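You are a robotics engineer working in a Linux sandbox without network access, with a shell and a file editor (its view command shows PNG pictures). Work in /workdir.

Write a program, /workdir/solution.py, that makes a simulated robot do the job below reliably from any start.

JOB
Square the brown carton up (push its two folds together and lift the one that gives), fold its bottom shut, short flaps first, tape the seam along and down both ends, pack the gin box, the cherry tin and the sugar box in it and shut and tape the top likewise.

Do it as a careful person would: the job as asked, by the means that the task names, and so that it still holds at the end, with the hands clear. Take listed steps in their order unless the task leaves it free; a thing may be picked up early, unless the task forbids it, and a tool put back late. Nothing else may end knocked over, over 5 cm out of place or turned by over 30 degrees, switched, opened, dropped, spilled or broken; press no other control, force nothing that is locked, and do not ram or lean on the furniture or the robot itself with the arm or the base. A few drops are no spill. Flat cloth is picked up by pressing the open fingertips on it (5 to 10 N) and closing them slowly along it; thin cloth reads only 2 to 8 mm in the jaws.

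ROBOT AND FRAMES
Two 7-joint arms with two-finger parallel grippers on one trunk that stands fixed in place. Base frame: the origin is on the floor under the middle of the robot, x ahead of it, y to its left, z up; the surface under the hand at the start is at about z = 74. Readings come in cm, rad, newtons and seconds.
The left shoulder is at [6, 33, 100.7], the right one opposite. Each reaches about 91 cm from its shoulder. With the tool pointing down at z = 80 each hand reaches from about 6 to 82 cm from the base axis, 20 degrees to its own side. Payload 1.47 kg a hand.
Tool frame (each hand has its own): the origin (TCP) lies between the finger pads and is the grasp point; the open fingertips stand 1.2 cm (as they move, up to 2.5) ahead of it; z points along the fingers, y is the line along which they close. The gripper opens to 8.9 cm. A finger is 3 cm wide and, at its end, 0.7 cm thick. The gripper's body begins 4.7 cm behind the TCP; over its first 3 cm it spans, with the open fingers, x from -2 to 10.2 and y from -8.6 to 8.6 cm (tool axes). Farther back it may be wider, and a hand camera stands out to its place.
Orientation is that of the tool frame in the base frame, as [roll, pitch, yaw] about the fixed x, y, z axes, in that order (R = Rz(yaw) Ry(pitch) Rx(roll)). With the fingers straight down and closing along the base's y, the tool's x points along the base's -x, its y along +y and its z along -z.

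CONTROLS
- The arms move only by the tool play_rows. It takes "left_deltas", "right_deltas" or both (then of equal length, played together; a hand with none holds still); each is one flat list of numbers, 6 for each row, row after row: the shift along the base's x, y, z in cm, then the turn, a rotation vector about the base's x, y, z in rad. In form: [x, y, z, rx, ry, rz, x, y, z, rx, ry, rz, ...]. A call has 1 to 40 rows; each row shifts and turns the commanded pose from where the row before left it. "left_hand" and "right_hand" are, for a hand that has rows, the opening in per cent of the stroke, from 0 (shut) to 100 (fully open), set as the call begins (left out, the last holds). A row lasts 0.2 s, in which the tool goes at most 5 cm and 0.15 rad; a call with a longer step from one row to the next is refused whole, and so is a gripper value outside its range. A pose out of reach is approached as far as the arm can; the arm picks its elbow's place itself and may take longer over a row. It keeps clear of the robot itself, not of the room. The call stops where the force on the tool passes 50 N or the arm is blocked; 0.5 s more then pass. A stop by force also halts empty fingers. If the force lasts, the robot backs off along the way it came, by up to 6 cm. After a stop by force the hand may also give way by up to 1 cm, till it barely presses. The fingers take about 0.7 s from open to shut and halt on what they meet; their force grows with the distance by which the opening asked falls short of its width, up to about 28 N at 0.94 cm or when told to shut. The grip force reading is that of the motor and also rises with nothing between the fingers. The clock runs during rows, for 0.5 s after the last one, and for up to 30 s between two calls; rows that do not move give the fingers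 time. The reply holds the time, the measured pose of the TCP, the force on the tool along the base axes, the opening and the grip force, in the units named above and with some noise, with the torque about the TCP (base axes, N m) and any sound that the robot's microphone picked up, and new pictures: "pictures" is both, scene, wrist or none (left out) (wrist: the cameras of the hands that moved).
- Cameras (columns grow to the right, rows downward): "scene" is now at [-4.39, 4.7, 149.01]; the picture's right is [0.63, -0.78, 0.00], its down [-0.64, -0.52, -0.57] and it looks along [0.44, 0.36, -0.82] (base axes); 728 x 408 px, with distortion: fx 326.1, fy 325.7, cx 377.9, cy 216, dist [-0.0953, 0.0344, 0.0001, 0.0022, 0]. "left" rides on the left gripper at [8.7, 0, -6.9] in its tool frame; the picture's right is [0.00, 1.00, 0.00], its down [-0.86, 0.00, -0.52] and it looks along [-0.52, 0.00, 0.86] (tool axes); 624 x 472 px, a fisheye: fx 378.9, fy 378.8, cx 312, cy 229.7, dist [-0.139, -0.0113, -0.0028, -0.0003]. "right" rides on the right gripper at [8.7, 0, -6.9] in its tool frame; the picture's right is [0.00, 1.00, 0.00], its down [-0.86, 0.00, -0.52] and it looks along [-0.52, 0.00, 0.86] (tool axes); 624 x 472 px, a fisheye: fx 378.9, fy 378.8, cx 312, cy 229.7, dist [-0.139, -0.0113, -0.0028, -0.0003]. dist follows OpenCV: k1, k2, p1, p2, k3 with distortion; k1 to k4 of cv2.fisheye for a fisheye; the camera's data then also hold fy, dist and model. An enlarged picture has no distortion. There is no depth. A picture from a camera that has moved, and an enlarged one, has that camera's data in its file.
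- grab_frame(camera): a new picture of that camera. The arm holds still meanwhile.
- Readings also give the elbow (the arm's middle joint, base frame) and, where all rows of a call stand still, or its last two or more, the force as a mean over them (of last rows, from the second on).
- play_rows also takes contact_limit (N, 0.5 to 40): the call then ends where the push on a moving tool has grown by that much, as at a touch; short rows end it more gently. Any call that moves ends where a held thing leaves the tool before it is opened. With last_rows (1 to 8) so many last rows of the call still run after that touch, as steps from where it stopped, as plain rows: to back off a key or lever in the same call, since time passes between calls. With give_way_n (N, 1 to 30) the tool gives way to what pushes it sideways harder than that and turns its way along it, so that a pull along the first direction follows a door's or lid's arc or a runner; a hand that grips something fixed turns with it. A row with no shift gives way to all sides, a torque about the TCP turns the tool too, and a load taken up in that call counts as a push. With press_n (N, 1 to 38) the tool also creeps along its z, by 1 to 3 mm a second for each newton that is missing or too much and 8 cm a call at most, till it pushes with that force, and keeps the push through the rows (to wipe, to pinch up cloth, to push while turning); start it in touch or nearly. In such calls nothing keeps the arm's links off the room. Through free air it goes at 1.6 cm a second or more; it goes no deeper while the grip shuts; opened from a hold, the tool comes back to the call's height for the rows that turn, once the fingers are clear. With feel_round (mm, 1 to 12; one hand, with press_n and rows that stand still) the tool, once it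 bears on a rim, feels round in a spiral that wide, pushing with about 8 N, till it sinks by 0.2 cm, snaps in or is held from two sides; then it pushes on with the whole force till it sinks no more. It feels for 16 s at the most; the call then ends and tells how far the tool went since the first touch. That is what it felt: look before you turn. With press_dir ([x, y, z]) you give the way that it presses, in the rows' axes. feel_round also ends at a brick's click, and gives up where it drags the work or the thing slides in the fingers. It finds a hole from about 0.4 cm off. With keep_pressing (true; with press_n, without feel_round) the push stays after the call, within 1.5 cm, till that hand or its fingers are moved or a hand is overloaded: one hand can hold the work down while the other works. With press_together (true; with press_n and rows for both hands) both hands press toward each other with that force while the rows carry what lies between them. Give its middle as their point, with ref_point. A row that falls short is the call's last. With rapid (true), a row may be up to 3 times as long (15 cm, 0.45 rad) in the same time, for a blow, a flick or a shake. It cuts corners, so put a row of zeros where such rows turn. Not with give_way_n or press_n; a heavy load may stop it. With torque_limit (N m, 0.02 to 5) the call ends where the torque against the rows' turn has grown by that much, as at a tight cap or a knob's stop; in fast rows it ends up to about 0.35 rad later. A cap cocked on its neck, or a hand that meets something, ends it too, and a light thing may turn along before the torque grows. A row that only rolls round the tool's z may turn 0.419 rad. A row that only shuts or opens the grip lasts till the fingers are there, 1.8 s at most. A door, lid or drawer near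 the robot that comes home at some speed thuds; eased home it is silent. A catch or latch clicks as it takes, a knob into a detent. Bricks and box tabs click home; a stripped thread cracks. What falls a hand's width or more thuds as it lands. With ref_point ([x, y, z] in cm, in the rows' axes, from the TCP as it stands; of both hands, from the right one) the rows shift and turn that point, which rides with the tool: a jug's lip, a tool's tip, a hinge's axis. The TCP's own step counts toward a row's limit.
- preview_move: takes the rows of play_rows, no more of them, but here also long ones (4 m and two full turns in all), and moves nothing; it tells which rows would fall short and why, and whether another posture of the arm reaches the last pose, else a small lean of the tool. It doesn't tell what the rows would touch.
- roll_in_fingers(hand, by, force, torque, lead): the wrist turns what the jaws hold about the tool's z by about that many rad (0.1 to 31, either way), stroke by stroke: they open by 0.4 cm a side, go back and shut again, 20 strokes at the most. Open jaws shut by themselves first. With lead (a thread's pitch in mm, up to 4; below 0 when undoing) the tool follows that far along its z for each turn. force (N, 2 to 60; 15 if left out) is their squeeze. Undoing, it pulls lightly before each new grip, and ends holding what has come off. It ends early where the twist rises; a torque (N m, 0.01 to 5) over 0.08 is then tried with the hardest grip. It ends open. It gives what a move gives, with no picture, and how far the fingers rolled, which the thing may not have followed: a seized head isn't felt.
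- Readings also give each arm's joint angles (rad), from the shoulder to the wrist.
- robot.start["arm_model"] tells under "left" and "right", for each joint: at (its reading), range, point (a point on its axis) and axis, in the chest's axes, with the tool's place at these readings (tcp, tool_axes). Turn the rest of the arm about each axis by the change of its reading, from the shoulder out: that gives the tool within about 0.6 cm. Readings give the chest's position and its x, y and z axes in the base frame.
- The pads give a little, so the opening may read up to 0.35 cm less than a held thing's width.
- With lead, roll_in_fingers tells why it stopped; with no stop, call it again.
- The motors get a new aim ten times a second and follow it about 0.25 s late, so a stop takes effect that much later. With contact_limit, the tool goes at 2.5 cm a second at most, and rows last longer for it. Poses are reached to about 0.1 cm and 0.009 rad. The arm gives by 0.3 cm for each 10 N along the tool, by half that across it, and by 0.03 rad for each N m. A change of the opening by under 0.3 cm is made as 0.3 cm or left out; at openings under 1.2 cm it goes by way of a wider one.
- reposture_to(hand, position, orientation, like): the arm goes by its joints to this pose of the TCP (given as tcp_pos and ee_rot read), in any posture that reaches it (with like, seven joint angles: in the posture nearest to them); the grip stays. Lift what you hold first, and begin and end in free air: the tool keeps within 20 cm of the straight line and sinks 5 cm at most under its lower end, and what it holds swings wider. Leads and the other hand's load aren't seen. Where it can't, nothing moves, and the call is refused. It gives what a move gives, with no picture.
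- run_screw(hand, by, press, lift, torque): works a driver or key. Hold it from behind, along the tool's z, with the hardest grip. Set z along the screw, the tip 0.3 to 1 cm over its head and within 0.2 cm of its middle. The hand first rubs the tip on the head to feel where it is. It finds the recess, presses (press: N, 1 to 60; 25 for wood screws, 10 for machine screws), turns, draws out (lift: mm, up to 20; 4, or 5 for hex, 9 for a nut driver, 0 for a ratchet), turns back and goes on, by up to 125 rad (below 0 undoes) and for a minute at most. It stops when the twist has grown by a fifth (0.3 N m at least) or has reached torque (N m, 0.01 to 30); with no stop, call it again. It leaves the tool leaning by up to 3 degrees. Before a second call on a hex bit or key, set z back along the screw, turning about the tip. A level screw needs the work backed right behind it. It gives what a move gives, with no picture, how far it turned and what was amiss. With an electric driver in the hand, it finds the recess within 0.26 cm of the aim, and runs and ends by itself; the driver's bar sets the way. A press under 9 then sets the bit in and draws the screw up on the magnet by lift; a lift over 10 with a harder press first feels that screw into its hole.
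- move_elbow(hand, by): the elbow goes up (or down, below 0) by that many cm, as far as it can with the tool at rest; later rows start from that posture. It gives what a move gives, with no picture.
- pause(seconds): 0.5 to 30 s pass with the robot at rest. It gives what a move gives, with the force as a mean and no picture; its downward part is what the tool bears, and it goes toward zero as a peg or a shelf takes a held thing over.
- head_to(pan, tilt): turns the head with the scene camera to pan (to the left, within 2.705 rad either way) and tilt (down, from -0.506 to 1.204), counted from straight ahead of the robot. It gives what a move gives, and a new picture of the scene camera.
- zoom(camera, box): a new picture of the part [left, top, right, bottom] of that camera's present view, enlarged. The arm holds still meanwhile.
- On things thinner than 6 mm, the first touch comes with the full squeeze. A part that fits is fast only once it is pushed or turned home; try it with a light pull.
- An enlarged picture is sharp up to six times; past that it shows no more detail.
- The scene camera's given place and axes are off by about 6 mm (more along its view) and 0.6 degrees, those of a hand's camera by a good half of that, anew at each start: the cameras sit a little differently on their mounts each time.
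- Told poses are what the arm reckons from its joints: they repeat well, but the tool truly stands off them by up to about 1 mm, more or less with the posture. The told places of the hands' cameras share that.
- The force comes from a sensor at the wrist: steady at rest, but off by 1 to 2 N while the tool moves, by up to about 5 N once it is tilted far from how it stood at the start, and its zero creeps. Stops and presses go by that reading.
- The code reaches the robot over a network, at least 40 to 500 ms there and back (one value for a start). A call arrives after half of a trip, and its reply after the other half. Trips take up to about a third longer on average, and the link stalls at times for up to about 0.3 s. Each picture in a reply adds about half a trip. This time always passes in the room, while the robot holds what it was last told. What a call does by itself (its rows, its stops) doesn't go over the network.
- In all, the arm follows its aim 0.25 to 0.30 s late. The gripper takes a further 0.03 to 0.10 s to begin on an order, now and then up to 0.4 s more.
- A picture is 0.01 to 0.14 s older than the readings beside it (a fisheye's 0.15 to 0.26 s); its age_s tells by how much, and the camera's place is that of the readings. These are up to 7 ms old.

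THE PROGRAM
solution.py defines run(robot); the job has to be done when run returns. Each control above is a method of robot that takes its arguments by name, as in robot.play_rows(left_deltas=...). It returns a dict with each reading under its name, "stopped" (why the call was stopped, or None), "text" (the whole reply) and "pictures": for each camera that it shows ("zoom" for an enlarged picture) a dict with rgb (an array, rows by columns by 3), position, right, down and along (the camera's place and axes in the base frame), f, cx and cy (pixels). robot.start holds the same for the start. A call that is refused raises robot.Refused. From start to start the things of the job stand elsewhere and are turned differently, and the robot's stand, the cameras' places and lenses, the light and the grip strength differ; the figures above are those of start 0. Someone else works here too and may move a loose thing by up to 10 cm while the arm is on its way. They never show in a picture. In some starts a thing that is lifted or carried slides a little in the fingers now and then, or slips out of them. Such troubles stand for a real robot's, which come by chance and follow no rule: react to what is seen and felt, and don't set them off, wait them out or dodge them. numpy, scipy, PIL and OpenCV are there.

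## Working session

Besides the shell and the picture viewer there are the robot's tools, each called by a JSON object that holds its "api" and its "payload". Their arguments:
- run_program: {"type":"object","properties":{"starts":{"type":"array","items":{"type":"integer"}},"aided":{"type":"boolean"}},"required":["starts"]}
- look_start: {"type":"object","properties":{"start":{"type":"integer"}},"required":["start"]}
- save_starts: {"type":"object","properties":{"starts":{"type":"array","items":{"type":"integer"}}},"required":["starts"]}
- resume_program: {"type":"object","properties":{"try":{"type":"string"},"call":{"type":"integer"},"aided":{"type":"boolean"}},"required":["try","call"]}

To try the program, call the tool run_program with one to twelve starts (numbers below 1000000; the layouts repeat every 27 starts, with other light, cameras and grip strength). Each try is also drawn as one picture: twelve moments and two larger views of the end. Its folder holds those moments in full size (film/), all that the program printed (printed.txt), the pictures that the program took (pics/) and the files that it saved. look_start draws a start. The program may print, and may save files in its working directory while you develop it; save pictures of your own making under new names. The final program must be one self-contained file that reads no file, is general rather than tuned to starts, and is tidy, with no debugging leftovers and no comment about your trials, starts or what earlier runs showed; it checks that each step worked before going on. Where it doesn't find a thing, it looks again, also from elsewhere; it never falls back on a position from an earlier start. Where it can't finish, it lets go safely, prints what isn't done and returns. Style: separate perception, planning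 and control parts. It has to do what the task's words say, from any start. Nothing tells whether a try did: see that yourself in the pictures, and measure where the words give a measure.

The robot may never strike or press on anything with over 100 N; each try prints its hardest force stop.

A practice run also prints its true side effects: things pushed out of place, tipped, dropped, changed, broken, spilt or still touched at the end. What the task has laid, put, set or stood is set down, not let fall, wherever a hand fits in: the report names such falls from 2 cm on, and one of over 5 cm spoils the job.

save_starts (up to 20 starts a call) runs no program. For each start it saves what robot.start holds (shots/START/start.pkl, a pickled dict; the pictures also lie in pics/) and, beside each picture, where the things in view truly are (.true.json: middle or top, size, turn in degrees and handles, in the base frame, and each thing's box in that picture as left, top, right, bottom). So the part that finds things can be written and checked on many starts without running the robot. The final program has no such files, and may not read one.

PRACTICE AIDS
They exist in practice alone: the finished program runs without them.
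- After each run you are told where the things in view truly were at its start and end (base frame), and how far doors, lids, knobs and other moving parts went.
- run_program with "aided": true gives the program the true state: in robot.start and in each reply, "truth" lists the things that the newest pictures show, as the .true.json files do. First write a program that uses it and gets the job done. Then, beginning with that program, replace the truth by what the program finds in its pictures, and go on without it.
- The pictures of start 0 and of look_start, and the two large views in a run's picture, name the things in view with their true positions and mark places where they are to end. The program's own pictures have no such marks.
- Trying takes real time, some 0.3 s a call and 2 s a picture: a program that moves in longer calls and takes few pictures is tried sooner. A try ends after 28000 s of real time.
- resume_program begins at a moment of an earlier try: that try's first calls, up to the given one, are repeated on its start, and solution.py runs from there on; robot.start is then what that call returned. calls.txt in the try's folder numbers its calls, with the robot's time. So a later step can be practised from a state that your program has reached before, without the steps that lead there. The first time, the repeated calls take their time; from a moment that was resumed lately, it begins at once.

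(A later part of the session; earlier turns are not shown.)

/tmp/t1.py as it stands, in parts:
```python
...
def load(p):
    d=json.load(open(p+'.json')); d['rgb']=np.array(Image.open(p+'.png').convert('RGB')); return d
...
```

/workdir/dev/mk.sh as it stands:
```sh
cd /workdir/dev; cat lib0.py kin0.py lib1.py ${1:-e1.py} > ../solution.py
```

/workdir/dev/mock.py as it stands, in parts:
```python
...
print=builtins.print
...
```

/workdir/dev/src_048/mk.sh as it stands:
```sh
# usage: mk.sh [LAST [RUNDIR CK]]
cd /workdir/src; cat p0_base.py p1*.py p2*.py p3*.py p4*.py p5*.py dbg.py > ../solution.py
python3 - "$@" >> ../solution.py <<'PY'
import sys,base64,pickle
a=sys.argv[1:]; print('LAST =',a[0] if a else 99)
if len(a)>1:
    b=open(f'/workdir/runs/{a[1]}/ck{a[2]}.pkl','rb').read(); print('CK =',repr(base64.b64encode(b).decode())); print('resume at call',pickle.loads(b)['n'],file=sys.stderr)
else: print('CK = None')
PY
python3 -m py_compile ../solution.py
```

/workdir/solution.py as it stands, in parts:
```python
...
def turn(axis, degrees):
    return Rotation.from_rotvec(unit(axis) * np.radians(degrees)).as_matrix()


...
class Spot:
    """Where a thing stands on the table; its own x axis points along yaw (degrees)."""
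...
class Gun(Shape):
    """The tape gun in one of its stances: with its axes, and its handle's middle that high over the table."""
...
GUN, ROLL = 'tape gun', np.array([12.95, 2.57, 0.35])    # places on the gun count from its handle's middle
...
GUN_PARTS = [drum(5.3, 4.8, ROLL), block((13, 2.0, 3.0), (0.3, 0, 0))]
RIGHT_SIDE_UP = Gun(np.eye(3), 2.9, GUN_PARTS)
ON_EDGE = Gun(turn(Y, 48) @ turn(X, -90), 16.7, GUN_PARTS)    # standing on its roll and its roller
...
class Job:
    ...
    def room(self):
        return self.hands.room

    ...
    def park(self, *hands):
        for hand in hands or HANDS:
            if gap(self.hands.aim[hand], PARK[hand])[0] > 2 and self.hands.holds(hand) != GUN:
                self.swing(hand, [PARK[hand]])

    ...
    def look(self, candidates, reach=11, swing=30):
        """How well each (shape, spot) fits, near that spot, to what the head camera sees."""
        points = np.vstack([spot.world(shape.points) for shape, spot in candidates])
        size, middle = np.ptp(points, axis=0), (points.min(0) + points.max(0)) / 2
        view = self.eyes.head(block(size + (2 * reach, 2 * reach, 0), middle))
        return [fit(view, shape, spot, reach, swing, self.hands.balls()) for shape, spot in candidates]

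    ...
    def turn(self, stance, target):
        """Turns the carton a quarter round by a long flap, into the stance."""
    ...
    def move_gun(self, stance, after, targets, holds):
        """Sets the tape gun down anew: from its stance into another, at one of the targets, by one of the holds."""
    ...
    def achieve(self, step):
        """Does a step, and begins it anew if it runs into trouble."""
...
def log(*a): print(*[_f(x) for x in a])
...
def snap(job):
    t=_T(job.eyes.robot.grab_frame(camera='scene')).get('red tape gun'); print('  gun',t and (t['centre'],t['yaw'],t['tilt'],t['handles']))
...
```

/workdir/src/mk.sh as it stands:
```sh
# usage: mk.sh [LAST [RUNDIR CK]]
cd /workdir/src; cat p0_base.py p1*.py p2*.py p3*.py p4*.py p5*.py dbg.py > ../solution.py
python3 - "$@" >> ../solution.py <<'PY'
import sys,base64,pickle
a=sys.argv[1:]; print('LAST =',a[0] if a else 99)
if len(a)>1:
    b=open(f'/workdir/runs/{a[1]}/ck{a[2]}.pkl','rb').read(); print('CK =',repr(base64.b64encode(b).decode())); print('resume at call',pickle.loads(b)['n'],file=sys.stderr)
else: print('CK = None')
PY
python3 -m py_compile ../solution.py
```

```bash
cd /workdir; grep -n "GRIPS" dev/mock.py src/p*.py; sed -n 60,100p dev/mock.py
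```

```text
dev/mock.py:48:            if s.job.hands.held[h] and h+'_hand' not in k: s.w[h]=GRIPS[s.job.hands.held[h]]
dev/mock.py:95:        r.w[hand]=h.reply[hand+'_gripper_width']=w=w if w else {'turn':.36,'take':2.2 if hand=='right' else GOODS[fr.frame.f_locals['name']][1] if 'name' in fr.frame.f_locals else 0}.get(fr.function) or GRIPS[fr.frame.f_locals['name']]; return w
src/p3_plan.py:429:GRIPS = {GUN: (1.9, 2.5), **{name: (height - 0.5, width + 0.5) for name, (_, width, height) in GOODS.items()}}
src/p4_control.py:44:        least, most = GRIPS[name]
src/p5_job.py:465:        if hands.width('right') > GRIPS[GUN][1]:
    def reposture_to(s,hand,position,orientation,like):
        s.cmd[hand]=np.array(position),Rotation.from_euler('xyz',orientation).as_matrix(); q0=s.q[hand]; q1=np.array(like)
        if s.job.hands.held[hand]==GUN and '-g' in sys.argv: print('   gun',q0.round(1),q1.round(1))
        for f in np.linspace(0,1,12): s.q[hand]=q0+(q1-q0)*f; s.note(hand)
        s.t+=3.5; return s.reply()
    def preview_move(s,right_deltas):
        way=[s.cmd['right']]
        for r in np.reshape(right_deltas,(-1,6)): way.append((way[-1][0]+r[:3],Rotation.from_rotvec(r[3:]).as_matrix()@way[-1][1]))
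        m=s.arms['right'].follow(s.q['right'][None],way,s.job.room)[0][0]
        if m<-3: print('   gun swings')
        return dict(text='every row is in reach' if m>=-3 else '')
    def pause(s,seconds): s.t+=seconds; return s.reply()
def trial(n):
    st=pickle.load(open(f'/workdir/shots/{n}/start.pkl','rb')); r=Mock(st); job=r.job=Job(r); h=job.hands
    T=L[n][1]; f=T['flat carton']
    def survey():
        job.park(); h.room=Room(RM[n][0],RM[n][1],Spot(*RM[n][2])); job.things={k:Spot(**v) for k,v in T.items() if k!='flat carton'}; job.spot=Spot(f['x'],f['y'],f['yaw']+90); job.gun_home=job.things[GUN]
        for hand,names in (('left',GOODS),('right',[GUN])):
            for side in (90,-90): job.swing(hand,[look_pose([middle_of(k,job.things[k]) for k in names],job.room,side,job.obstacles())])
            job.park(hand)
    job.survey=survey
    def confirm(a,t): job.shape,job.spot=a,t
    job.confirm=confirm; job.find_carton=job.look_round=lambda:None; job.stand_back=job.park; job.check_tape=lambda:job.park()
    job.gun_seat=lambda:np.zeros(3)
    def sight(hand,name):
        r.busy=(name,); p,R=r.fk(hand); C=np.array([[0,1,0],[-.86,0,-.52],[-.52,0,.86]]); pic=dict(st['pictures'][hand]); pic.update(position=p+R@(8.7,0,-6.9),right=R@C[0],down=R@C[1],along=R@C[2])
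        px=View(pic,np.zeros(6),(38,46)).project(job.things[name].world(SHAPES[name].points)); ins=((px>0)&(px<(624,400))).all(1).mean()
        if ins<.8: print('   view',name,'%.2f'%ins)
        return True
    job.sight=sight; S.share_seen=lambda *a:1; job.eyes.wrist=lambda h:None
    h.forces=lambda:dict.fromkeys(HANDS,np.zeros(3)); h.force=lambda k:np.array([0,20*SIDES[k],20.])
    def press(hands,way,force,reach,zero=None): h.move({k:[shifted(h.aim[k],way*.5)] for k in hands}); return dict.fromkeys(hands,.5)
    h.press=press; Roller.climb=Roller.run; Roller.adjust=lambda s,m:(s.run([m]),True)[1]
    def grip(hand,w):
        h.move({hand:[h.aim[hand]]},grip={hand:w},rest=4); fr=inspect.stack()[1]
        r.w[hand]=h.reply[hand+'_gripper_width']=w=w if w else {'turn':.36,'take':2.2 if hand=='right' else GOODS[fr.frame.f_locals['name']][1] if 'name' in fr.frame.f_locals else 0}.get(fr.function) or GRIPS[fr.frame.f_locals['name']]; return w
    h.grip=grip; h.heard=lambda s: s=='rip' or np.degrees(np.arcsin((h.aim['right'][1]@GRASP_AXES.T)[2,1]))<40
    od=job.drag
    def drag(name,t): print('   drag',name,S._f(job.things[name]),S._f(t)); od(name,t)
    job.drag=drag
    t0=time.time(); print('start',n,'front %.0f left %.0f back %.0f'%(RM[n][0],RM[n][1],Room(0,0,Spot(*RM[n][2])).back))
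```

```bash
cd /workdir; sed -i "48s/GRIPS\[s.job.hands.held\[h\]\]/GRIPS[s.job.hands.held[h]][1]-.4/" dev/mock.py; timeout 550 python3 dev/mock.py 3 2>&1 | tail -5
cat > dev/exp_tug.py <<'EOF'
def EXP(job):
    job.park(); room,home=job.room,job.gun_home; layout=partial(gun_layout,home,room); hands=job.hands
    print('== flip'); job.move_gun(RIGHT_SIDE_UP,ON_EDGE,[layout(30)],[(1,45,0)]); job.park()
    [m]=job.look([(ON_EDGE,job.things[GUN])],4,15); log('on edge',job.things[GUN],m.spot,m.quality); job.things[GUN]=m.spot
    k=int(round(room.front*7+room.left*3))%4; log('variant',k)
    roll,dy,yaw=[(135,-5,0),(225,-7,0),(180,-10,10),(100,0,0)][k]
    odd=Gun(turn(X,roll),4.0,GUN_PARTS)
    job.move_gun(ON_EDGE,odd,[Spot(home.x+2,home.y+dy,yaw)],[(-1,45,0)]); job.park(); snap(job); job.things[GUN]=job.gun_home
    job.gun_misses=2*(k==2)
    print('== rescue'); job.achieve(job.return_gun); snap(job)
EOF
sh src/mk.sh 0; cat dev/exp_tug.py >> solution.py
```

```text
start 3 front 38 left 56 back 79
   9 tip_upright (48.0 14.5 0.0) r=0.1 lim2/repo
   sim 687 cpu 25
```

```bash
cd /workdir; sh src/mk.sh 5; cat dev/exp_tug.py >> solution.py; python3 - <<'EOF'
import pickle
RM=pickle.load(open('/workdir/dev/rooms.pkl','rb'))
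print({n:(round(RM[n][0]),round(RM[n][1])) for n in range(27)})
EOF
sed -i 's/k=int(round(room.front\*7+room.left\*3))%4/k=0 if room.front<30 else 1 if room.front<37 else 2 if room.front<43 else 3/' solution.py dev/exp_tug.py
```

```text
{0: (28, 59), 1: (38, 53), 2: (38, 47), 3: (38, 56), 4: (37, 52), 5: (39, 48), 6: (32, 45), 7: (42, 46), 8: (48, 47), 9: (43, 48), 10: (40, 53), 11: (38, 53), 12: (32, 51), 13: (36, 51), 14: (47, 51), 15: (49, 52), 16: (37, 50), 17: (32, 51), 18: (18, 58), 19: (44, 45), 20: (36, 52), 21: (22, 56), 22: (42, 47), 23: (36, 52), 24: (32, 53), 25: (47, 51), 26: (31, 52)}
```

{"api": "run_program", "payload": {"starts": [0,17,10,19], "aided": true}}

```text
start 0: the program ran to its end; ended at 552 s after 282 calls; force stops 1, the hardest at 50 N; side effects: kit taper is still touched; picture: runs/068_start0/film.png
truly, at the start (base frame, cm): brown carton middle [39.5, 23.5, 74.2], turned -70.0 degrees; gin box middle [53.4, 53.3, 75.7], turned -89.0 degrees; brown carton inside top [35.4, 21.9, 82.3], turned -70.0 degrees; cherry tin middle [39.7, 45.9, 76.0], turned -32.0 degrees; sugar box middle [62.4, 52.1, 75.7], turned -66.0 degrees; brown carton back wall middle [45.1, 8.5, 75.1], turned to 178.0 degrees (shut 90.0, open 0.0); brown carton back top flap middle [53.7, 11.7, 75.1], turned to 0.0 degrees (shut 90.0, open 0.0); brown carton back bottom flap middle [36.5, 5.3, 75.1], turned to 0.0 degrees (shut 90.0, open 0.0); brown carton left bottom flap middle [29.9, 24.2, 74.8], turned to 0.0 degrees (shut 90.0, open 0.0); brown carton left wall middle [38.1, 27.2, 74.8], turned to 2.0 degrees (shut 90.0, open 0.0); brown carton front top flap middle [48.1, 26.6, 74.2], turned to 0.0 degrees (shut 90.0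, open 0.0); brown carton front bottom flap middle [31.0, 20.3, 74.2], turned to 0.0 degrees (shut 90.0, open 0.0); red tape gun middle [53.2, -12.4, 76.9], turned -11.0 degrees; brown carton left top flap middle [46.3, 30.3, 74.8], turned to 0.0 degrees (shut 90.0, open 0.0)
truly, at the end (base frame, cm): brown carton middle [56.8, 10.8, 87.1], turned 21.0 degrees; gin box middle [53.4, 53.3, 75.7], turned -89.0 degrees; brown carton inside top [53.9, 18.4, 91.6], turned 21.0 degrees; cherry tin middle [39.7, 45.9, 76.0], turned -32.0 degrees; sugar box middle [62.4, 52.1, 75.7], turned -66.0 degrees; red tape gun middle [44.1, -20.1, 79.9], turned 120.0 degrees; bar caddy middle [57.9, -36.6, 76.9], turned -93.0 degrees; brown carton back bottom flap middle [52.6, 23.5, 95.0], turned to 46.8 degrees (shut 90.0, open 0.0); brown carton left bottom flap middle [46.7, 15.4, 91.8], turned to 89.7 degrees (shut 90.0, open 0.0); brown carton front top flap middle [56.8, 10.8, 78.0], turned to 0.5 degrees (shut 90.0, open 0.0); brown carton left wall middle [42.8, 14.1, 87.1], turned to 87.6 degrees (shut 90.0, open 0.0); brown carton back wall middle [51.5, 26.3, 87.1], turned to 92.4 degrees (shut 90.0, open 0.0); brown carton left top flap middle [42.8, 14.1, 78.4], turned to 0.0 degrees (shut 90.0, open 0.0); brown carton front bottom flap middle [55.8, 13.5, 95.0], turned to 45.9 degrees (shut 90.0, open 0.0)
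truly, parts that move: brown carton back wall turns from 90 (shut) to 0 (open) degrees: 178 at the start, 45 to 178 on the way, 92.4 at the end; brown carton back top flap turns from 90 (shut) to 0 (open) degrees: 0 at the start, 0 to 1 on the way, 1 at the end; brown carton back bottom flap turns from 90 (shut) to 0 (open) degrees: 0 at the start, -1.5 to 90 on the way, 46.8 at the end; brown carton left bottom flap turns from 90 (shut) to 0 (open) degrees: 0 at the start, 0 to 152.3 on the way, 89.7 at the end; brown carton left wall turns from 90 (shut) to 0 (open) degrees: 2 at the start, 2 to 135 on the way, 87.6 at the end; brown carton front top flap turns from 90 (shut) to 0 (open) degrees: 0 at the start, 0 to 0.7 on the way, 0.5 at the end; brown carton front bottom flap turns from 90 (shut) to 0 (open) degrees: 0 at the start, -1.5 to 89.2 on the way, 45.9 at the end; brown carton left top flap turns from 90 (shut) to 0 (open) degrees: 0 at the start, 0 to 0 on the way, 0 at the end
Beginning a step anew: the tape gun is not between the fingers.
Beginning a step anew: the tape gun is not between the fingers.
TRUE MOVE 177 red tape gun [ 58.2 -18.   78.2] [ 58.1 -18.3  76.8] 2.0 178
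Beginning a step anew: a move did not get to its end: stopped in row 1 (right hand): the held thing left the tool; the commanded pose is now the measured one.
TRUE MOVE 180 red tape gun [ 58.  -18.3  76.8] [ 54.  -18.4  92.7] 3.0 119
TRUE MOVE 181 red tape gun [ 54.  -18.4  92.7] [ 17.9 -32.8 105. ] -163.0 111
TRUE MOVE 184 red tape gun [ 17.8 -32.8 105. ] [ 48.1 -22.7  96.4] -90.0 111
TRUE MOVE 185 red tape gun [ 48.1 -22.7  96.4] [ 66.1 -10.6  76.7] -48.0 176
TRUE MOVE 221 red tape gun [ 50.3 -14.1  82.9] [ 45.5 -20.5  80. ] 59.0 90
Beginning a step anew: a move did not get to its end: stopped in row 3 (right hand): the force on the tool passed its limit at 50 N (the readings are from after the stop); the commanded pose is now th
Beginning a step anew: something is in the way of a hand.
Beginning a step anew: something is in the way of a hand.
TRUE MOVE 272 red tape gun [ 47.5 -22.   79.9] [ 46.5 -21.2  80.9] 129.0 107
TRUE MOVE 274 red tape gun [ 46.5 -21.2  80.9] [ 43.5 -20.9  80.5] 129.0 104
FAILED exp
END after 5 fold_long_flaps call 282 real 894

start 17: the program ran to its end; ended at 351 s after 189 calls; force stops 0; side effects: none; picture: runs/068_start17/film.png
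truly, at the start (base frame, cm): brown carton middle [50.8, 13.4, 74.2], turned -75.0 degrees; gin box middle [72.8, 44.0, 75.7], turned -76.0 degrees; brown carton inside top [46.5, 12.3, 82.3], turned -75.0 degrees; cherry tin middle [44.6, 40.4, 76.0], turned 12.0 degrees; sugar box middle [44.5, 32.6, 75.7], turned -3.0 degrees; brown carton back bottom flap middle [46.1, -4.4, 75.1], turned to 0.0 degrees (shut 90.0, open 0.0); brown carton front bottom flap middle [41.9, 11.0, 74.2], turned to 0.0 degrees (shut 90.0, open 0.0); brown carton back wall middle [54.9, -2.0, 75.1], turned to 178.0 degrees (shut 90.0, open 0.0); brown carton left bottom flap middle [41.3, 15.0, 74.8], turned to 0.0 degrees (shut 90.0, open 0.0); brown carton left wall middle [49.7, 17.3, 74.8], turned to 2.0 degrees (shut 90.0, open 0.0); brown carton back top flap middle [63.8, 0.4, 75.1], turned to 0.0 degrees (shut 90.0, open 0.0); brown carton front top flap middle [59.6, 15.8, 74.2], turned to 0.0 degrees (shut 90.0, open 0.0); brown carton left top flap middle [58.2, 19.6, 74.8], turned to 0.0 degrees (shut 90.0, open 0.0); red tape gun middle [58.6, -20.3, 76.9], turned 3.0 degrees
truly, at the end (base frame, cm): brown carton middle [50.2, -2.5, 87.1], turned 1.0 degrees; gin box middle [72.8, 44.0, 75.7], turned -76.0 degrees; brown carton inside top [50.1, 5.7, 91.6], turned 1.0 degrees; cherry tin middle [44.6, 40.4, 76.0], turned 12.0 degrees; sugar box middle [44.5, 32.6, 75.7], turned -3.0 degrees; red tape gun middle [58.4, -19.7, 76.9], turned 1.0 degrees; brown carton front top flap middle [50.2, -2.5, 78.0], turned to 0.1 degrees (shut 90.0, open 0.0); brown carton front bottom flap middle [50.2, 0.5, 95.0], turned to 47.3 degrees (shut 90.0, open 0.0); brown carton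 right bottom flap middle [58.5, 6.0, 91.8], turned to 89.7 degrees (shut 90.0, open 0.0); brown carton right wall middle [62.6, 5.9, 87.1], turned to 87.6 degrees (shut 90.0, open 0.0); brown carton left bottom flap middle [42.3, 5.4, 91.9], turned to 89.2 degrees (shut 90.0, open 0.0); bar caddy middle [61.9, -47.9, 76.9], turned -88.0 degrees; brown carton right top flap middle [62.6, 5.9, 78.4], turned to -0.0 degrees (shut 90.0, open 0.0); brown carton left wall middle [38.2, 5.5, 87.1], turned to 87.6 degrees (shut 90.0, open 0.0); brown carton left top flap middle [38.2, 5.5, 78.4], turned to 0.0 degrees (shut 90.0, open 0.0); brown carton back bottom flap middle [50.6, 10.9, 95.0], turned to 47.3 degrees (shut 90.0, open 0.0)
truly, parts that move: brown carton back bottom flap turns from 90 (shut) to 0 (open) degrees: 0 at the start, -0.2 to 90 on the way, 47.3 at the end; brown carton front bottom flap turns from 90 (shut) to 0 (open) degrees: 0 at the start, -0.3 to 90 on the way, 47.3 at the end; brown carton back wall turns from 90 (shut) to 0 (open) degrees: 178 at the start, 45 to 178 on the way, 92.4 at the end; brown carton left bottom flap turns from 90 (shut) to 0 (open) degrees: 0 at the start, 0 to 150.7 on the way, 89.2 at the end; brown carton left wall turns from 90 (shut) to 0 (open) degrees: 2 at the start, 2 to 135 on the way, 87.6 at the end; brown carton back top flap turns from 90 (shut) to 0 (open) degrees: 0 at the start, 0 to 0.6 on the way, 0.5 at the end; brown carton front top flap turns from 90 (shut) to 0 (open) degrees: 0 at the start, 0 to 0.2 on the way, 0.1 at the end; brown carton left top flap turns from 90 (shut) to 0 (open) degrees: 0 at the start, 0 to 0 on the way, 0 at the end
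END after 5 fold_long_flaps call 189 real 624

start 10: the program ran to its end; ended at 479 s after 242 calls; force stops 0; side effects: none; picture: runs/068_start10/film.png
truly, at the start (base frame, cm): gin box middle [68.8, 40.5, 75.7], turned -85.0 degrees; brown carton inside top [52.3, 16.0, 82.3], turned -90.0 degrees; cherry tin middle [53.2, 38.8, 76.0], turned -162.0 degrees; sugar box middle [77.9, 41.8, 75.7], turned -80.0 degrees; brown carton back bottom flap middle [47.7, 0.0, 75.1], turned to 0.0 degrees (shut 90.0, open 0.0); brown carton back wall middle [56.8, 0.0, 75.1], turned to 178.0 degrees (shut 90.0, open 0.0); brown carton back top flap middle [65.9, 0.0, 75.1], turned to 0.0 degrees (shut 90.0, open 0.0); brown carton front bottom flap middle [47.7, 16.0, 74.2], turned to 0.0 degrees (shut 90.0, open 0.0); brown carton left bottom flap middle [48.1, 20.0, 74.8], turned to 0.0 degrees (shut 90.0, open 0.0); brown carton left wall middle [56.8, 20.0, 74.8], turned to 2.0 degrees (shut 90.0, open 0.0); red tape gun middle [61.7, -21.8, 76.9], turned -2.0 degrees; brown carton front top flap middle [65.9, 16.0, 74.2], turned to 0.0 degrees (shut 90.0, open 0.0); brown carton left top flap middle [65.5, 20.0, 74.8], turned to 0.0 degrees (shut 90.0, open 0.0)
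truly, at the end (base frame, cm): brown carton middle [50.1, -2.4, 87.1], turned 1.0 degrees; gin box middle [68.8, 40.5, 75.7], turned -85.0 degrees; brown carton inside top [49.9, 5.8, 91.6], turned 1.0 degrees; cherry tin middle [53.2, 38.8, 76.0], turned -162.0 degrees; sugar box middle [77.9, 41.8, 75.7], turned -80.0 degrees; red tape gun middle [62.2, -21.9, 76.9], turned -2.0 degrees; brown carton front top flap middle [50.1, -2.3, 78.0], turned to 0.2 degrees (shut 90.0, open 0.0); brown carton front bottom flap middle [50.0, 0.7, 94.9], turned to 48.3 degrees (shut 90.0, open 0.0); bar caddy middle [67.4, -46.5, 76.9], turned -90.0 degrees; brown carton right wall middle [62.4, 6.1, 87.1], turned to 87.6 degrees (shut 90.0, open 0.0); brown carton right bottom flap middle [58.3, 6.2, 91.9], turned to 88.8 degrees (shut 90.0, open 0.0); brown carton right top flap middle [62.4, 6.1, 78.4], turned to -0.0 degrees (shut 90.0, open 0.0); brown carton left bottom flap middle [42.1, 5.5, 91.8], turned to 89.9 degrees (shut 90.0, open 0.0); brown carton left wall middle [38.0, 5.6, 87.1], turned to 87.6 degrees (shut 90.0, open 0.0); brown carton left top flap middle [38.0, 5.6, 78.4], turned to 0.0 degrees (shut 90.0, open 0.0); brown carton back bottom flap middle [50.4, 11.0, 94.9], turned to 47.9 degrees (shut 90.0, open 0.0)
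truly, parts that move: brown carton back bottom flap turns from 90 (shut) to 0 (open) degrees: 0 at the start, 0 to 90.3 on the way, 47.9 at the end; brown carton back wall turns from 90 (shut) to 0 (open) degrees: 178 at the start, 45 to 178 on the way, 92.4 at the end; brown carton back top flap turns from 90 (shut) to 0 (open) degrees: 0 at the start, 0 to 1.3 on the way, 1.2 at the end; brown carton front bottom flap turns from 90 (shut) to 0 (open) degrees: 0 at the start, 0 to 90.3 on the way, 48.3 at the end; brown carton left bottom flap turns from 90 (shut) to 0 (open) degrees: 0 at the start, 0 to 151.9 on the way, 89.9 at the end; brown carton left wall turns from 90 (shut) to 0 (open) degrees: 2 at the start, 2 to 135 on the way, 87.6 at the end; brown carton front top flap turns from 90 (shut) to 0 (open) degrees: 0 at the start, 0 to 0.5 on the way, 0.2 at the end; brown carton left top flap turns from 90 (shut) to 0 (open) degrees: 0 at the start, 0 to 0 on the way, 0 at the end
TRUE MOVE 137 red tape gun [ 64.  -31.4  81.8] [ 58.  -24.6  76.7] 17.0 176
TRUE MOVE 148 red tape gun [ 58.1 -24.9  76.7] [ 62.  -21.2  76.8] 14.0 178
END after 5 fold_long_flaps call 242 real 810

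start 19: the program ran to its end; ended at 213 s after 113 calls; force stops 0; side effects: none; picture: runs/068_start19/film.png
truly, at the start (base frame, cm): gin box middle [75.1, 27.7, 75.7], turned -3.0 degrees; brown carton inside top [60.2, 11.0, 82.3], turned -90.0 degrees; cherry tin middle [63.5, 34.1, 76.0], turned 168.0 degrees; sugar box middle [50.2, 28.2, 75.7], turned 70.0 degrees; brown carton back bottom flap middle [55.7, -5.0, 75.1], turned to 0.0 degrees (shut 90.0, open 0.0); brown carton front bottom flap middle [55.6, 11.0, 74.2], turned to 0.0 degrees (shut 90.0, open 0.0); brown carton back wall middle [64.8, -4.9, 75.1], turned to 178.0 degrees (shut 90.0, open 0.0); brown carton left bottom flap middle [55.9, 15.0, 74.8], turned to 0.0 degrees (shut 90.0, open 0.0); brown carton left wall middle [64.7, 15.1, 74.8], turned to 2.0 degrees (shut 90.0, open 0.0); brown carton back top flap middle [73.9, -4.9, 75.1], turned to 0.0 degrees (shut 90.0, open 0.0); red tape gun middle [65.2, -22.7, 76.9], turned -12.0 degrees; brown carton front top flap middle [73.8, 11.1, 74.2], turned to 0.0 degrees (shut 90.0, open 0.0); brown carton left top flap middle [73.4, 15.1, 74.8], turned to 0.0 degrees (shut 90.0, open 0.0)
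truly, at the end (base frame, cm): brown carton middle [52.4, -4.4, 87.1], turned -13.0 degrees; gin box middle [75.1, 27.7, 75.7], turned -3.0 degrees; brown carton inside top [54.3, 3.6, 91.6], turned -13.0 degrees; cherry tin middle [63.5, 34.1, 76.0], turned 168.0 degrees; sugar box middle [50.2, 28.2, 75.7], turned 70.0 degrees; red tape gun middle [64.4, -24.0, 76.9], turned 2.0 degrees; brown carton front top flap middle [52.5, -4.4, 78.0], turned to 0.4 degrees (shut 90.0, open 0.0); brown carton front bottom flap middle [53.1, -1.5, 95.0], turned to 46.7 degrees (shut 90.0, open 0.0); brown carton right wall middle [66.5, 0.8, 87.1], turned to 87.6 degrees (shut 90.0, open 0.0); brown carton right bottom flap middle [62.5, 1.9, 91.9], turned to 89.1 degrees (shut 90.0, open 0.0); brown carton right top flap middle [66.5, 0.8, 78.4], turned to -0.0 degrees (shut 90.0, open 0.0); brown carton left bottom flap middle [46.6, 5.2, 91.9], turned to 89.1 degrees (shut 90.0, open 0.0); brown carton back bottom flap middle [56.1, 8.6, 95.0], turned to 46.3 degrees (shut 90.0, open 0.0); bar caddy middle [72.4, -51.5, 76.9], turned -90.0 degrees; brown carton left wall middle [42.7, 6.2, 87.1], turned to 87.6 degrees (shut 90.0, open 0.0); brown carton back wall middle [56.7, 11.4, 87.1], turned to 92.4 degrees (shut 90.0, open 0.0)
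truly, parts that move: brown carton back bottom flap turns from 90 (shut) to 0 (open) degrees: 0 at the start, 0 to 89 on the way, 46.3 at the end; brown carton front bottom flap turns from 90 (shut) to 0 (open) degrees: 0 at the start, -0.2 to 89.4 on the way, 46.7 at the end; brown carton back wall turns from 90 (shut) to 0 (open) degrees: 178 at the start, 45 to 178 on the way, 92.4 at the end; brown carton left bottom flap turns from 90 (shut) to 0 (open) degrees: 0 at the start, 0 to 150.7 on the way, 89.1 at the end; brown carton left wall turns from 90 (shut) to 0 (open) degrees: 2 at the start, 2 to 135 on the way, 87.6 at the end; brown carton back top flap turns from 90 (shut) to 0 (open) degrees: 0 at the start, 0 to 0.4 on the way, 0.2 at the end; brown carton front top flap turns from 90 (shut) to 0 (open) degrees: 0 at the start, 0 to 0.4 on the way, 0.4 at the end; brown carton left top flap turns from 90 (shut) to 0 (open) degrees: 0 at the start, 0 to 0 on the way, 0 at the end
FAILED exp
END after 5 fold_long_flaps call 113 real 378
```

```bash
cd /workdir; for s in 0 19 17; do echo "#### $s"; sed -n '/== flip/,$p' runs/068_start$s/log.txt | cut -c1-210 | grep -v "^ *File\|^ *\^\|^ *~\|^$" | head -120; done | head -210
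```

```text
#### 0
== flip
choose [6.77]
choose [7.67]
move gun (43.9 -12.9 -10.8) (47.5 -17.9 30.0) (1, 45, 0)
lifted t 220.8 | l [23.01, 31.98, 115.99] F[0.4, 0.3, 0.2] w0.0 | r [47.71, -13.66, 102.94] F[0.6, 0.0, -4.0] w2.19
  gun ([53.2, -12.9, 102.5], -11.0, 3, [[43.7, -12.9, 103.0]])
swung t 225.8 | l [23.0, 31.97, 116.0] F[0.2, 0.2, 0.4] w0.0 | r [49.63, -16.35, 102.94] F[0.2, -0.7, -4.4] w2.19
  gun ([51.7, -15.5, 97.9], 27.0, 91, [[47.3, -17.7, 106.0]])
laid t 232.6 | l [23.0, 31.98, 115.99] F[0.3, 0.2, 0.3] w0.0 | r [49.66, -16.33, 87.78] F[0.3, -1.4, -1.2] w2.19
  gun ([51.8, -15.6, 82.7], 28.0, 90, [[47.5, -17.9, 90.8]])
  gun ([51.8, -15.6, 82.7], 28.0, 90, [[47.5, -17.9, 90.8]])
on edge (47.5 -17.9 30.0) (47.7 -18.4 25.1) 0.85
variant 0
choose [7.54]
choose [4.14]
move gun (47.7 -18.4 25.1) (45.9 -17.9 0.0) (-1, 45, 0)
lifted t 251.7 | l [23.01, 31.97, 115.99] F[0.2, 0.2, 0.3] w0.0 | r [50.22, -17.48, 103.01] F[-1.1, 1.3, -4.8] w2.19
  gun ([51.8, -15.7, 98.0], 27.0, 89, [[47.5, -17.9, 106.1]])
swung t 257.0 | l [23.01, 31.98, 115.99] F[0.4, 0.1, -0.1] w0.0 | r [49.98, -17.73, 102.99] F[0.6, -1.3, -4.4] w2.19
  gun ([55.2, -19.6, 103.5], -1.0, 136, [[45.8, -18.2, 102.5]])
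laid t 267.6 | l [22.99, 31.98, 116.0] F[0.4, 0.1, 0.3] w0.0 | r [49.98, -17.65, 78.35] F[1.2, -1.4, 2.0] w2.19
  gun ([55.0, -18.8, 78.6], -1.0, 136, [[45.8, -17.4, 76.6]])
  gun ([55.0, -18.8, 78.6], -1.0, 136, [[45.8, -17.4, 76.6]])
  gun None
== rescue
sight tape gun (43.9 -12.9 -10.8) (45.9 -10.7 -22.8) 0.0 1.0
find tape gun (46.5 -17.8 0.4) 0.79 True False
choose [5.27]
choose [7.62]
move gun (46.5 -17.8 0.4) (47.5 -17.9 30.0) (-1, 45, 0)
STOP stopped in row 2 (right hand): the force on the tool changed by as much as was asked; the commanded pose now lies on the row's line, as far along as the tool got
at t 286.9 | l [22.99, 31.99, 115.99] F[0.2, -0.1, 0.4] w0.0 | r [50.19, -17.74, 77.52] F[-0.1, 0.8, 3.4] w5.47
missed with 3.93
Beginning a step anew: the tape gun is not between the fingers.
Traceback (most recent call last):
<run_path>.Trouble: the tape gun is not between the fingers
TROUBLE t 290.6 | l [23.0, 31.98, 115.99] F[0.3, -0.1, 0.4] w0.0 | r [50.14, -17.76, 77.48] F[2.3, 1.5, 2.6] w5.47
  # TROUBLE fB=46 lB=90 lW=88 rB=90 rW=88 | ([48.3, -1.7, 87.1], -10.0, 90)
sight tape gun (46.5 -17.8 0.4) (47.3 -16.7 -11.6) 0.0 1.0
find tape gun (48.1 -17.7 1.1) 0.86 True False
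choose [5.11]
choose [7.62]
move gun (48.1 -17.7 1.1) (47.5 -17.9 30.0) (-1, 45, 0)
STOP stopped in row 2 (right hand): the force on the tool changed by as much as was asked; the commanded pose now lies on the row's line, as far along as the tool got
at t 317.9 | l [23.0, 31.99, 115.99] F[0.0, 0.3, 0.4] w2.01 | r [51.82, -17.67, 77.42] F[0.1, 0.7, 1.0] w5.47
missed with 3.88
Beginning a step anew: the tape gun is not between the fingers.
Traceback (most recent call last):
<run_path>.Trouble: the tape gun is not between the fingers
TROUBLE t 321.6 | l [23.0, 31.98, 115.99] F[0.0, 0.2, 0.4] w2.01 | r [51.75, -17.68, 77.35] F[0.6, 0.5, 0.2] w5.47
  # TROUBLE fB=46 lB=90 lW=88 rB=90 rW=88 | ([48.3, -1.7, 87.1], -10.0, 90)
sight tape gun (48.1 -17.7 1.1) (47.5 -16.1 -10.9) 0.0 1.0
find tape gun (49.7 -17.8 2.5) 0.86 True False
choose [6.68]
tug (49.7 -17.8 2.5) (0, 180)
tug t 348.4 | l [23.0, 31.99, 115.99] F[0.1, 0.2, 0.0] w2.01 | r [48.71, -17.77, 77.45] F[0.7, 3.7, 0.2] w3.88
  gun ([58.2, -18.0, 78.2], 8.0, 146, [[48.9, -17.7, 76.5]])
TRUE MOVE 177 red tape gun [ 58.2 -18.   78.2] [ 58.1 -18.3  76.8] 2.0 178
STOP stopped in row 1 (right hand): the held thing left the tool; the commanded pose is now the measured one
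at t 349.5 | l [23.01, 31.99, 115.99] F[0.3, 0.2, 0.0] w2.01 | r [47.88, -16.97, 77.42] F[0.6, 0.0, 0.0] w2.19
Beginning a step anew: a move did not get to its end: stopped in row 1 (right hand): the held thing left the tool; the commanded pose is now the measured one.
Traceback (most recent call last):
<run_path>.Trouble: a move did not get to its end: stopped in row 1 (right hand): the held thing left the tool; the commanded pose is now the measured one
TROUBLE t 349.5 | l [23.01, 31.99, 115.99] F[0.3, 0.2, 0.0] w2.01 | r [47.88, -16.97, 77.42] F[0.6, 0.0, 0.0] w2.19
  # TROUBLE fB=46 lB=90 lW=88 rB=90 rW=88 | ([48.3, -1.7, 87.1], -10.0, 90)
TRUE MOVE 180 red tape gun [ 58.  -18.3  76.8] [ 54.  -18.4  92.7] 3.0 119
TRUE MOVE 181 red tape gun [ 54.  -18.4  92.7] [ 17.9 -32.8 105. ] -163.0 111
sight tape gun (49.7 -17.8 2.5) (46.8 -18.3 -9.5) 0.0 1.0
find tape gun (61.6 -50.7 -53.8) 0.0 False False
TRUE MOVE 184 red tape gun [ 17.8 -32.8 105. ] [ 48.1 -22.7  96.4] -90.0 111
TRUE MOVE 185 red tape gun [ 48.1 -22.7  96.4] [ 66.1 -10.6  76.7] -48.0 176
find tape gun (66.2 -16.2 132.7) 0.73 True False
find tape gun (61.1 -3.2 -49.9) 0.86 True False
choose [7.29]
choose [5.53]
move gun (61.1 -3.2 -49.9) (47.5 -11.9 0.0) (-1, 0, 0)
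lifted t 390.2 | l [23.01, 31.98, 115.99] F[0.2, 0.0, 0.3] w2.01 | r [63.05, -5.49, 102.95] F[0.1, 0.4, -4.1] w2.19
  gun ([65.4, -11.0, 102.6], -50.0, 177, [[60.7, -2.7, 102.2]])
swung t 393.7 | l [23.01, 31.98, 115.99] F[0.1, 0.0, 0.2] w2.01 | r [50.45, -11.89, 102.99] F[0.2, 0.2, -4.1] w2.19
  gun ([56.2, -13.6, 102.6], 0.0, 177, [[46.9, -11.9, 102.1]])
laid t 405.6 | l [22.99, 31.99, 115.99] F[0.2, 0.1, 0.3] w2.01 | r [50.6, -11.82, 77.05] F[-1.2, 0.4, 1.1] w2.19
  gun ([56.3, -13.4, 76.7], 0.0, 176, [[47.0, -11.7, 76.1]])
  gun ([56.3, -13.4, 76.7], 0.0, 176, [[47.0, -11.7, 76.1]])
choose [6.2]
choose [7.62]
move gun (47.5 -11.9 0.0) (47.5 -17.9 30.0) (-1, 45, 0)
lifted t 426.7 | l [23.01, 31.98, 115.99] F[0.1, 0.0, 0.4] w2.01 | r [51.45, -11.92, 103.02] F[0.4, 0.0, -4.1] w2.19
  gun ([56.2, -13.6, 100.6], 0.0, 170, [[47.0, -11.9, 102.3]])
swung t 430.7 | l [23.0, 31.98, 115.99] F[0.4, 0.0, 0.3] w2.01 | r [49.89, -16.75, 103.11] F[-1.6, 1.7, -4.3] w2.19
  gun ([50.4, -13.8, 98.4], 45.0, 83, [[46.9, -17.6, 106.4]])
laid t 439.1 | l [23.0, 31.98, 115.99] F[0.2, 0.0, 0.2] w2.01 | r [49.94, -16.75, 87.59] F[-1.9, 0.9, -1.2] w2.19
  gun ([50.3, -14.1, 82.9], 43.0, 82, [[46.5, -18.0, 90.6]])
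TRUE MOVE 221 red tape gun [ 50.3 -14.1  82.9] [ 45.5 -20.5  80. ] 59.0 90
  gun ([45.5, -20.5, 80.0], 59.0, 90, [[40.6, -28.6, 80.7]])
find tape gun (43.1 -30.5 52.5) 0.82 False False
sight tape gun (43.1 -30.5 52.5) (40.5 -27.8 54.6) 0.46 0.03
find tape gun (43.1 -30.5 52.2) 0.82 False False
choose [7.59]
choose [5.53]
move gun (43.1 -30.5 52.2) (47.5 -11.9 0.0) (1, 0, 0)
STOP stopped in row 3 (right hand): the force on the tool passed its limit at 50 N (the readings are from after the stop); the commanded pose is now the measured one
at t 459.4 | l [23.0, 31.99, 115.99] F[0.4, 0.0, 0.2] w2.01 | r [44.89, -28.17, 84.47] F[-1.1, -0.4, 2.7] w5.47
Beginning a step anew: a move did not get to its end: stopped in row 3 (right hand): the force on the tool passed its limit at 50 N (the readings are from after the stop); the commanded pose is now the measured
Traceback (most recent call last):
<run_path>.Trouble: a move did not get to its end: stopped in row 3 (right hand): the force on the tool passed its limit at 50 N (the readings are from after the stop); the commanded pose is now the measured on
TROUBLE t 459.4 | l [23.0, 31.99, 115.99] F[0.4, 0.0, 0.2] w2.01 | r [44.89, -28.17, 84.47] F[-1.1, -0.4, 2.7] w5.47
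  # TROUBLE bB=47 bW=92 fB=46 lB=90 lW=88 | ([56.8, 10.8, 87.1], 21.0, 90)
sight tape gun (43.1 -30.5 52.2) (40.9 -29.3 44.1) 0.0 0.99
sight tape gun (43.1 -30.5 52.2) (40.4 -27.8 54.5) 0.46 0.04
find tape gun (43.1 -30.5 52.0) 0.82 False False
choose [7.59]
choose [5.53]
#### 19
== flip
choose [6.14]
choose [7.36]
move gun (55.9 -22.5 -11.2) (54.9 -27.5 30.0) (1, 45, 0)
STOP stopped in row 6 (right hand): the held thing left the tool; the commanded pose is now the measured one
at t 213.0 | l [22.99, 32.01, 115.98] F[0.2, 0.1, 0.6] w0.0 | r [59.85, -23.3, 88.56] F[-0.4, -0.2, -0.9] w0.0
Traceback (most recent call last):
<run_path>.Trouble: a move did not get to its end: stopped in row 6 (right hand): the held thing left the tool; the commanded pose is now the measured one
FAILED exp
END after 5 fold_long_flaps call 113 real 378
#### 17
== flip
choose [3.19]
choose [7.3]
move gun (49.6 -22.6 3.6) (49.3 -27.6 30.0) (1, 45, 0)
lifted t 213.6 | l [23.0, 32.01, 115.98] F[-0.1, 0.1, 0.3] w0.0 | r [53.58, -22.33, 102.91] F[0.0, 0.7, -4.2] w2.21
  gun ([58.5, -20.3, 102.5], 3.0, 2, [[49.3, -22.6, 102.9]])
swung t 218.5 | l [23.0, 32.01, 115.98] F[-0.1, 0.0, 0.3] w0.0 | r [51.61, -26.16, 102.96] F[0.1, 0.9, -4.3] w2.21
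  gun ([53.6, -25.4, 98.1], 27.0, 92, [[49.1, -27.6, 106.2]])
laid t 226.2 | l [22.99, 32.01, 115.98] F[-0.1, -0.1, 0.4] w0.0 | r [51.63, -26.18, 87.67] F[-0.4, 0.2, -1.4] w2.21
  gun ([53.9, -25.7, 82.7], 29.0, 90, [[49.6, -28.1, 90.8]])
  gun ([53.9, -25.7, 82.7], 29.0, 90, [[49.6, -28.1, 90.8]])
on edge (49.3 -27.6 30.0) (49.9 -28.0 26.0) 0.86
variant 1
choose [8.08]
choose [4.14]
move gun (49.9 -28.0 26.0) (51.6 -29.6 0.0) (-1, 45, 0)
lifted t 245.5 | l [23.03, 31.99, 115.96] F[-0.2, -0.4, 0.4] w0.0 | r [52.42, -27.03, 102.99] F[-0.1, 0.2, -4.9] w2.21
  gun ([54.1, -25.6, 98.0], 28.0, 89, [[49.8, -27.9, 106.2]])
swung t 249.6 | l [23.01, 32.0, 115.96] F[-0.4, -0.4, 0.3] w0.0 | r [55.71, -29.73, 103.16] F[-0.1, 0.3, -4.1] w2.21
  gun ([60.9, -30.6, 101.5], 1.0, 135, [[51.5, -29.5, 103.0]])
STOP stopped in row 7 (right hand): the force on the tool changed by as much as was asked; the commanded pose now lies on the row's line, as far along as the tool got
at t 257.5 | l [23.01, 32.0, 115.96] F[-0.6, -0.3, 0.2] w0.0 | r [55.78, -29.39, 86.43] F[-0.3, 0.8, -4.2] w2.21
laid t 260.8 | l [23.01, 32.01, 115.96] F[-0.4, -0.5, 0.2] w0.0 | r [55.73, -29.36, 86.01] F[-1.4, 2.5, -1.5] w2.21
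  gun ([57.3, -22.1, 76.7], 28.0, 176, [[48.2, -24.9, 76.1]])
  gun ([57.3, -22.1, 76.7], 28.0, 176, [[48.2, -24.9, 76.1]])
  gun None
== rescue
sight tape gun (49.6 -22.6 3.6) (48.3 -24.3 -8.4) 0.0 1.0
find tape gun (48.5 -24.5 23.5) 0.67 True False
choose [3.06]
choose [8.]
move gun (48.5 -24.5 23.5) (49.3 -27.6 30.0) (-1, 45, 0)
lifted t 284.2 | l [23.02, 32.0, 115.96] F[-0.4, -0.6, 0.2] w0.0 | r [52.22, -22.93, 103.01] F[-0.4, 0.6, -3.9] w2.21
  gun ([57.5, -22.5, 102.3], 24.0, 176, [[48.2, -24.7, 102.9]])
swung t 288.5 | l [23.01, 32.01, 115.96] F[-0.6, -0.4, 0.2] w0.0 | r [51.78, -26.48, 102.97] F[-0.4, 0.6, -4.3] w2.21
  gun ([53.2, -24.8, 98.1], 35.0, 87, [[49.2, -27.8, 106.2]])
laid t 297.1 | l [23.0, 32.01, 115.96] F[-0.3, -0.4, 0.3] w0.0 | r [51.79, -26.5, 87.6] F[-1.4, -0.1, 2.1] w2.21
  gun ([52.9, -24.1, 82.7], 31.0, 90, [[48.7, -26.6, 90.8]])
  gun ([52.9, -24.1, 82.7], 31.0, 90, [[48.7, -26.6, 90.8]])
find tape gun (49.0 -26.6 28.4) 0.86 False True
choose [7.43]
choose [3.4]
move gun (49.0 -26.6 28.4) (49.3 -21.6 0.0) (1, 45, 0)
lifted t 320.2 | l [23.02, 32.0, 115.96] F[-0.4, -0.2, 0.6] w0.0 | r [51.23, -25.09, 103.07] F[-0.1, 0.7, -4.1] w2.21
  gun ([53.1, -23.9, 98.0], 29.0, 89, [[48.8, -26.3, 106.2]])
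swung t 325.4 | l [23.02, 32.0, 115.96] F[-0.6, -0.3, 0.6] w0.0 | r [53.24, -21.52, 103.01] F[-0.2, 1.1, -4.3] w2.21
  gun ([58.4, -19.7, 103.1], 0.0, 1, [[49.1, -21.6, 103.2]])
laid t 339.9 | l [23.02, 32.0, 115.96] F[-0.6, -0.3, 0.3] w0.0 | r [53.21, -21.5, 76.85] F[1.4, 1.2, -0.6] w2.21
  gun ([58.4, -19.7, 76.9], 1.0, 0, [[49.1, -21.5, 76.9]])
  gun ([58.4, -19.7, 76.9], 1.0, 0, [[49.1, -21.5, 76.9]])
sight tape gun (49.3 -21.6 0.0) (49.5 -21.6 0.8) 0.88 0.05
  gun ([58.4, -19.7, 76.9], 1.0, 0, [[49.1, -21.5, 76.9]])
END after 5 fold_long_flaps call 189 real 624
```

View /workdir/runs/068_start0/film.png

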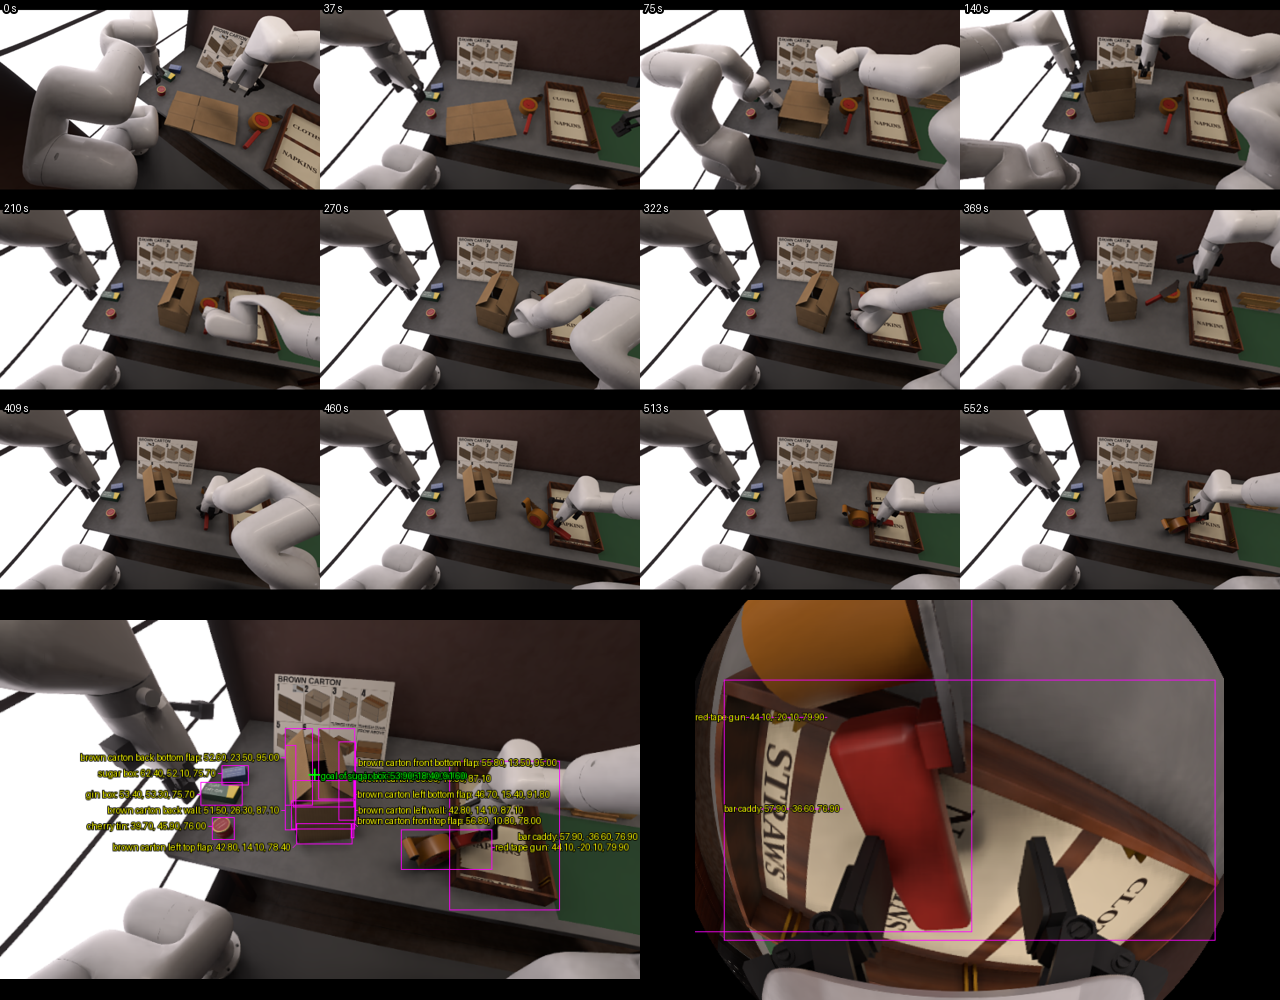

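```bash
cd /workdir; cat dev/slips2.py | head -30; python3 dev/slips2.py 2>&1 | cut -c1-220 | tail -40
```

```text
import glob,re,sys
n=0
for f in sorted(glob.glob('runs/0[4-9]*_start*/log.txt')):
    L=open(f).read().split('\n'); step=''
    n+=sum(l.startswith('picked') for l in L)
    for i,l in enumerate(L):
        if l.startswith('=='): step=' '.join(l.split()[1:4])
        if 'pack' in step and (l.startswith('STOP') and 'the held thing left' in l or l.startswith('Beginning') and 'slipped' in l):
            at=re.search(r'\| l (\[.*?\])',' '.join(L[i+1:i+12])); fn=[re.search(r'in (\w+)$',x).group(1) for x in L[i+2:i+7] if x.startswith('  File')]
            res=[x[:60] for x in L[i+2:i+30] if x.startswith('find ')][:1] or [x[:70] for x in L[i+2:i+30] if x.startswith('sight')][:1]
            print(f.split('/')[1],step,at and at.group(1),*fn[:1],*res,*[x for x in L[i+2:i+40] if 'in hand' in x][:1])
print(n,'picks')
052_start19 12 pack sugar [49.63, 25.88, 92.02] pick sight sugar box (50.2 28.1 -110.3) (50.3 28.1 -110.0) 0.86   in hand [ 0.04  0.07 -0.02] yaw 0.18 tilt 0
055_start11 11 pack cherry [55.36, 36.01, 96.63] pick sight cherry tin (55.1 38.0 -69.6) (55.3 37.5 -68.2) 0.87   in hand [0.06 0.02 0.  ] yaw -29.98 tilt 0
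057_start11 12 pack sugar [44.59, 39.37, 88.52] pick sight sugar box (43.2 39.7 -0.5) (43.5 39.8 1.0) 0.98 0.0   in hand [ 0.04  0.   -0.01] yaw -0.09 tilt 0
057_start9 12 pack sugar [51.33, 27.94, 95.01] pick sight sugar box (51.4 30.6 -90.5) (51.4 30.2 -87.3) 0.88 0.0   in hand [-0.03 -0.   -0.09] yaw -0.68 tilt 0
067_start32 12 pack sugar [59.07, 31.46, 93.59] pick sight sugar box (58.5 33.9 -66.3) (58.5 33.9 -66.2) 0.89 0.0   in hand [-0.06 -0.03 -0.03] yaw 0.29 tilt 0
067_start33 11 pack cherry [59.44, 39.55, 90.06] pick sight cherry tin (59.2 40.7 -70.1) (59.4 40.9 -67.8) 0.81 0.0   in hand [-0.06 -0.07  0.14] yaw 21.73 tilt 0
067_start37 11 pack cherry [53.41, 36.14, 100.93] pick sight cherry tin (53.3 38.6 -70.2) (56.8 38.3 -68.2) 0.99 0.0   in hand [-0.19  0.   -0.02] yaw 62.13 tilt 0
140 picks
```

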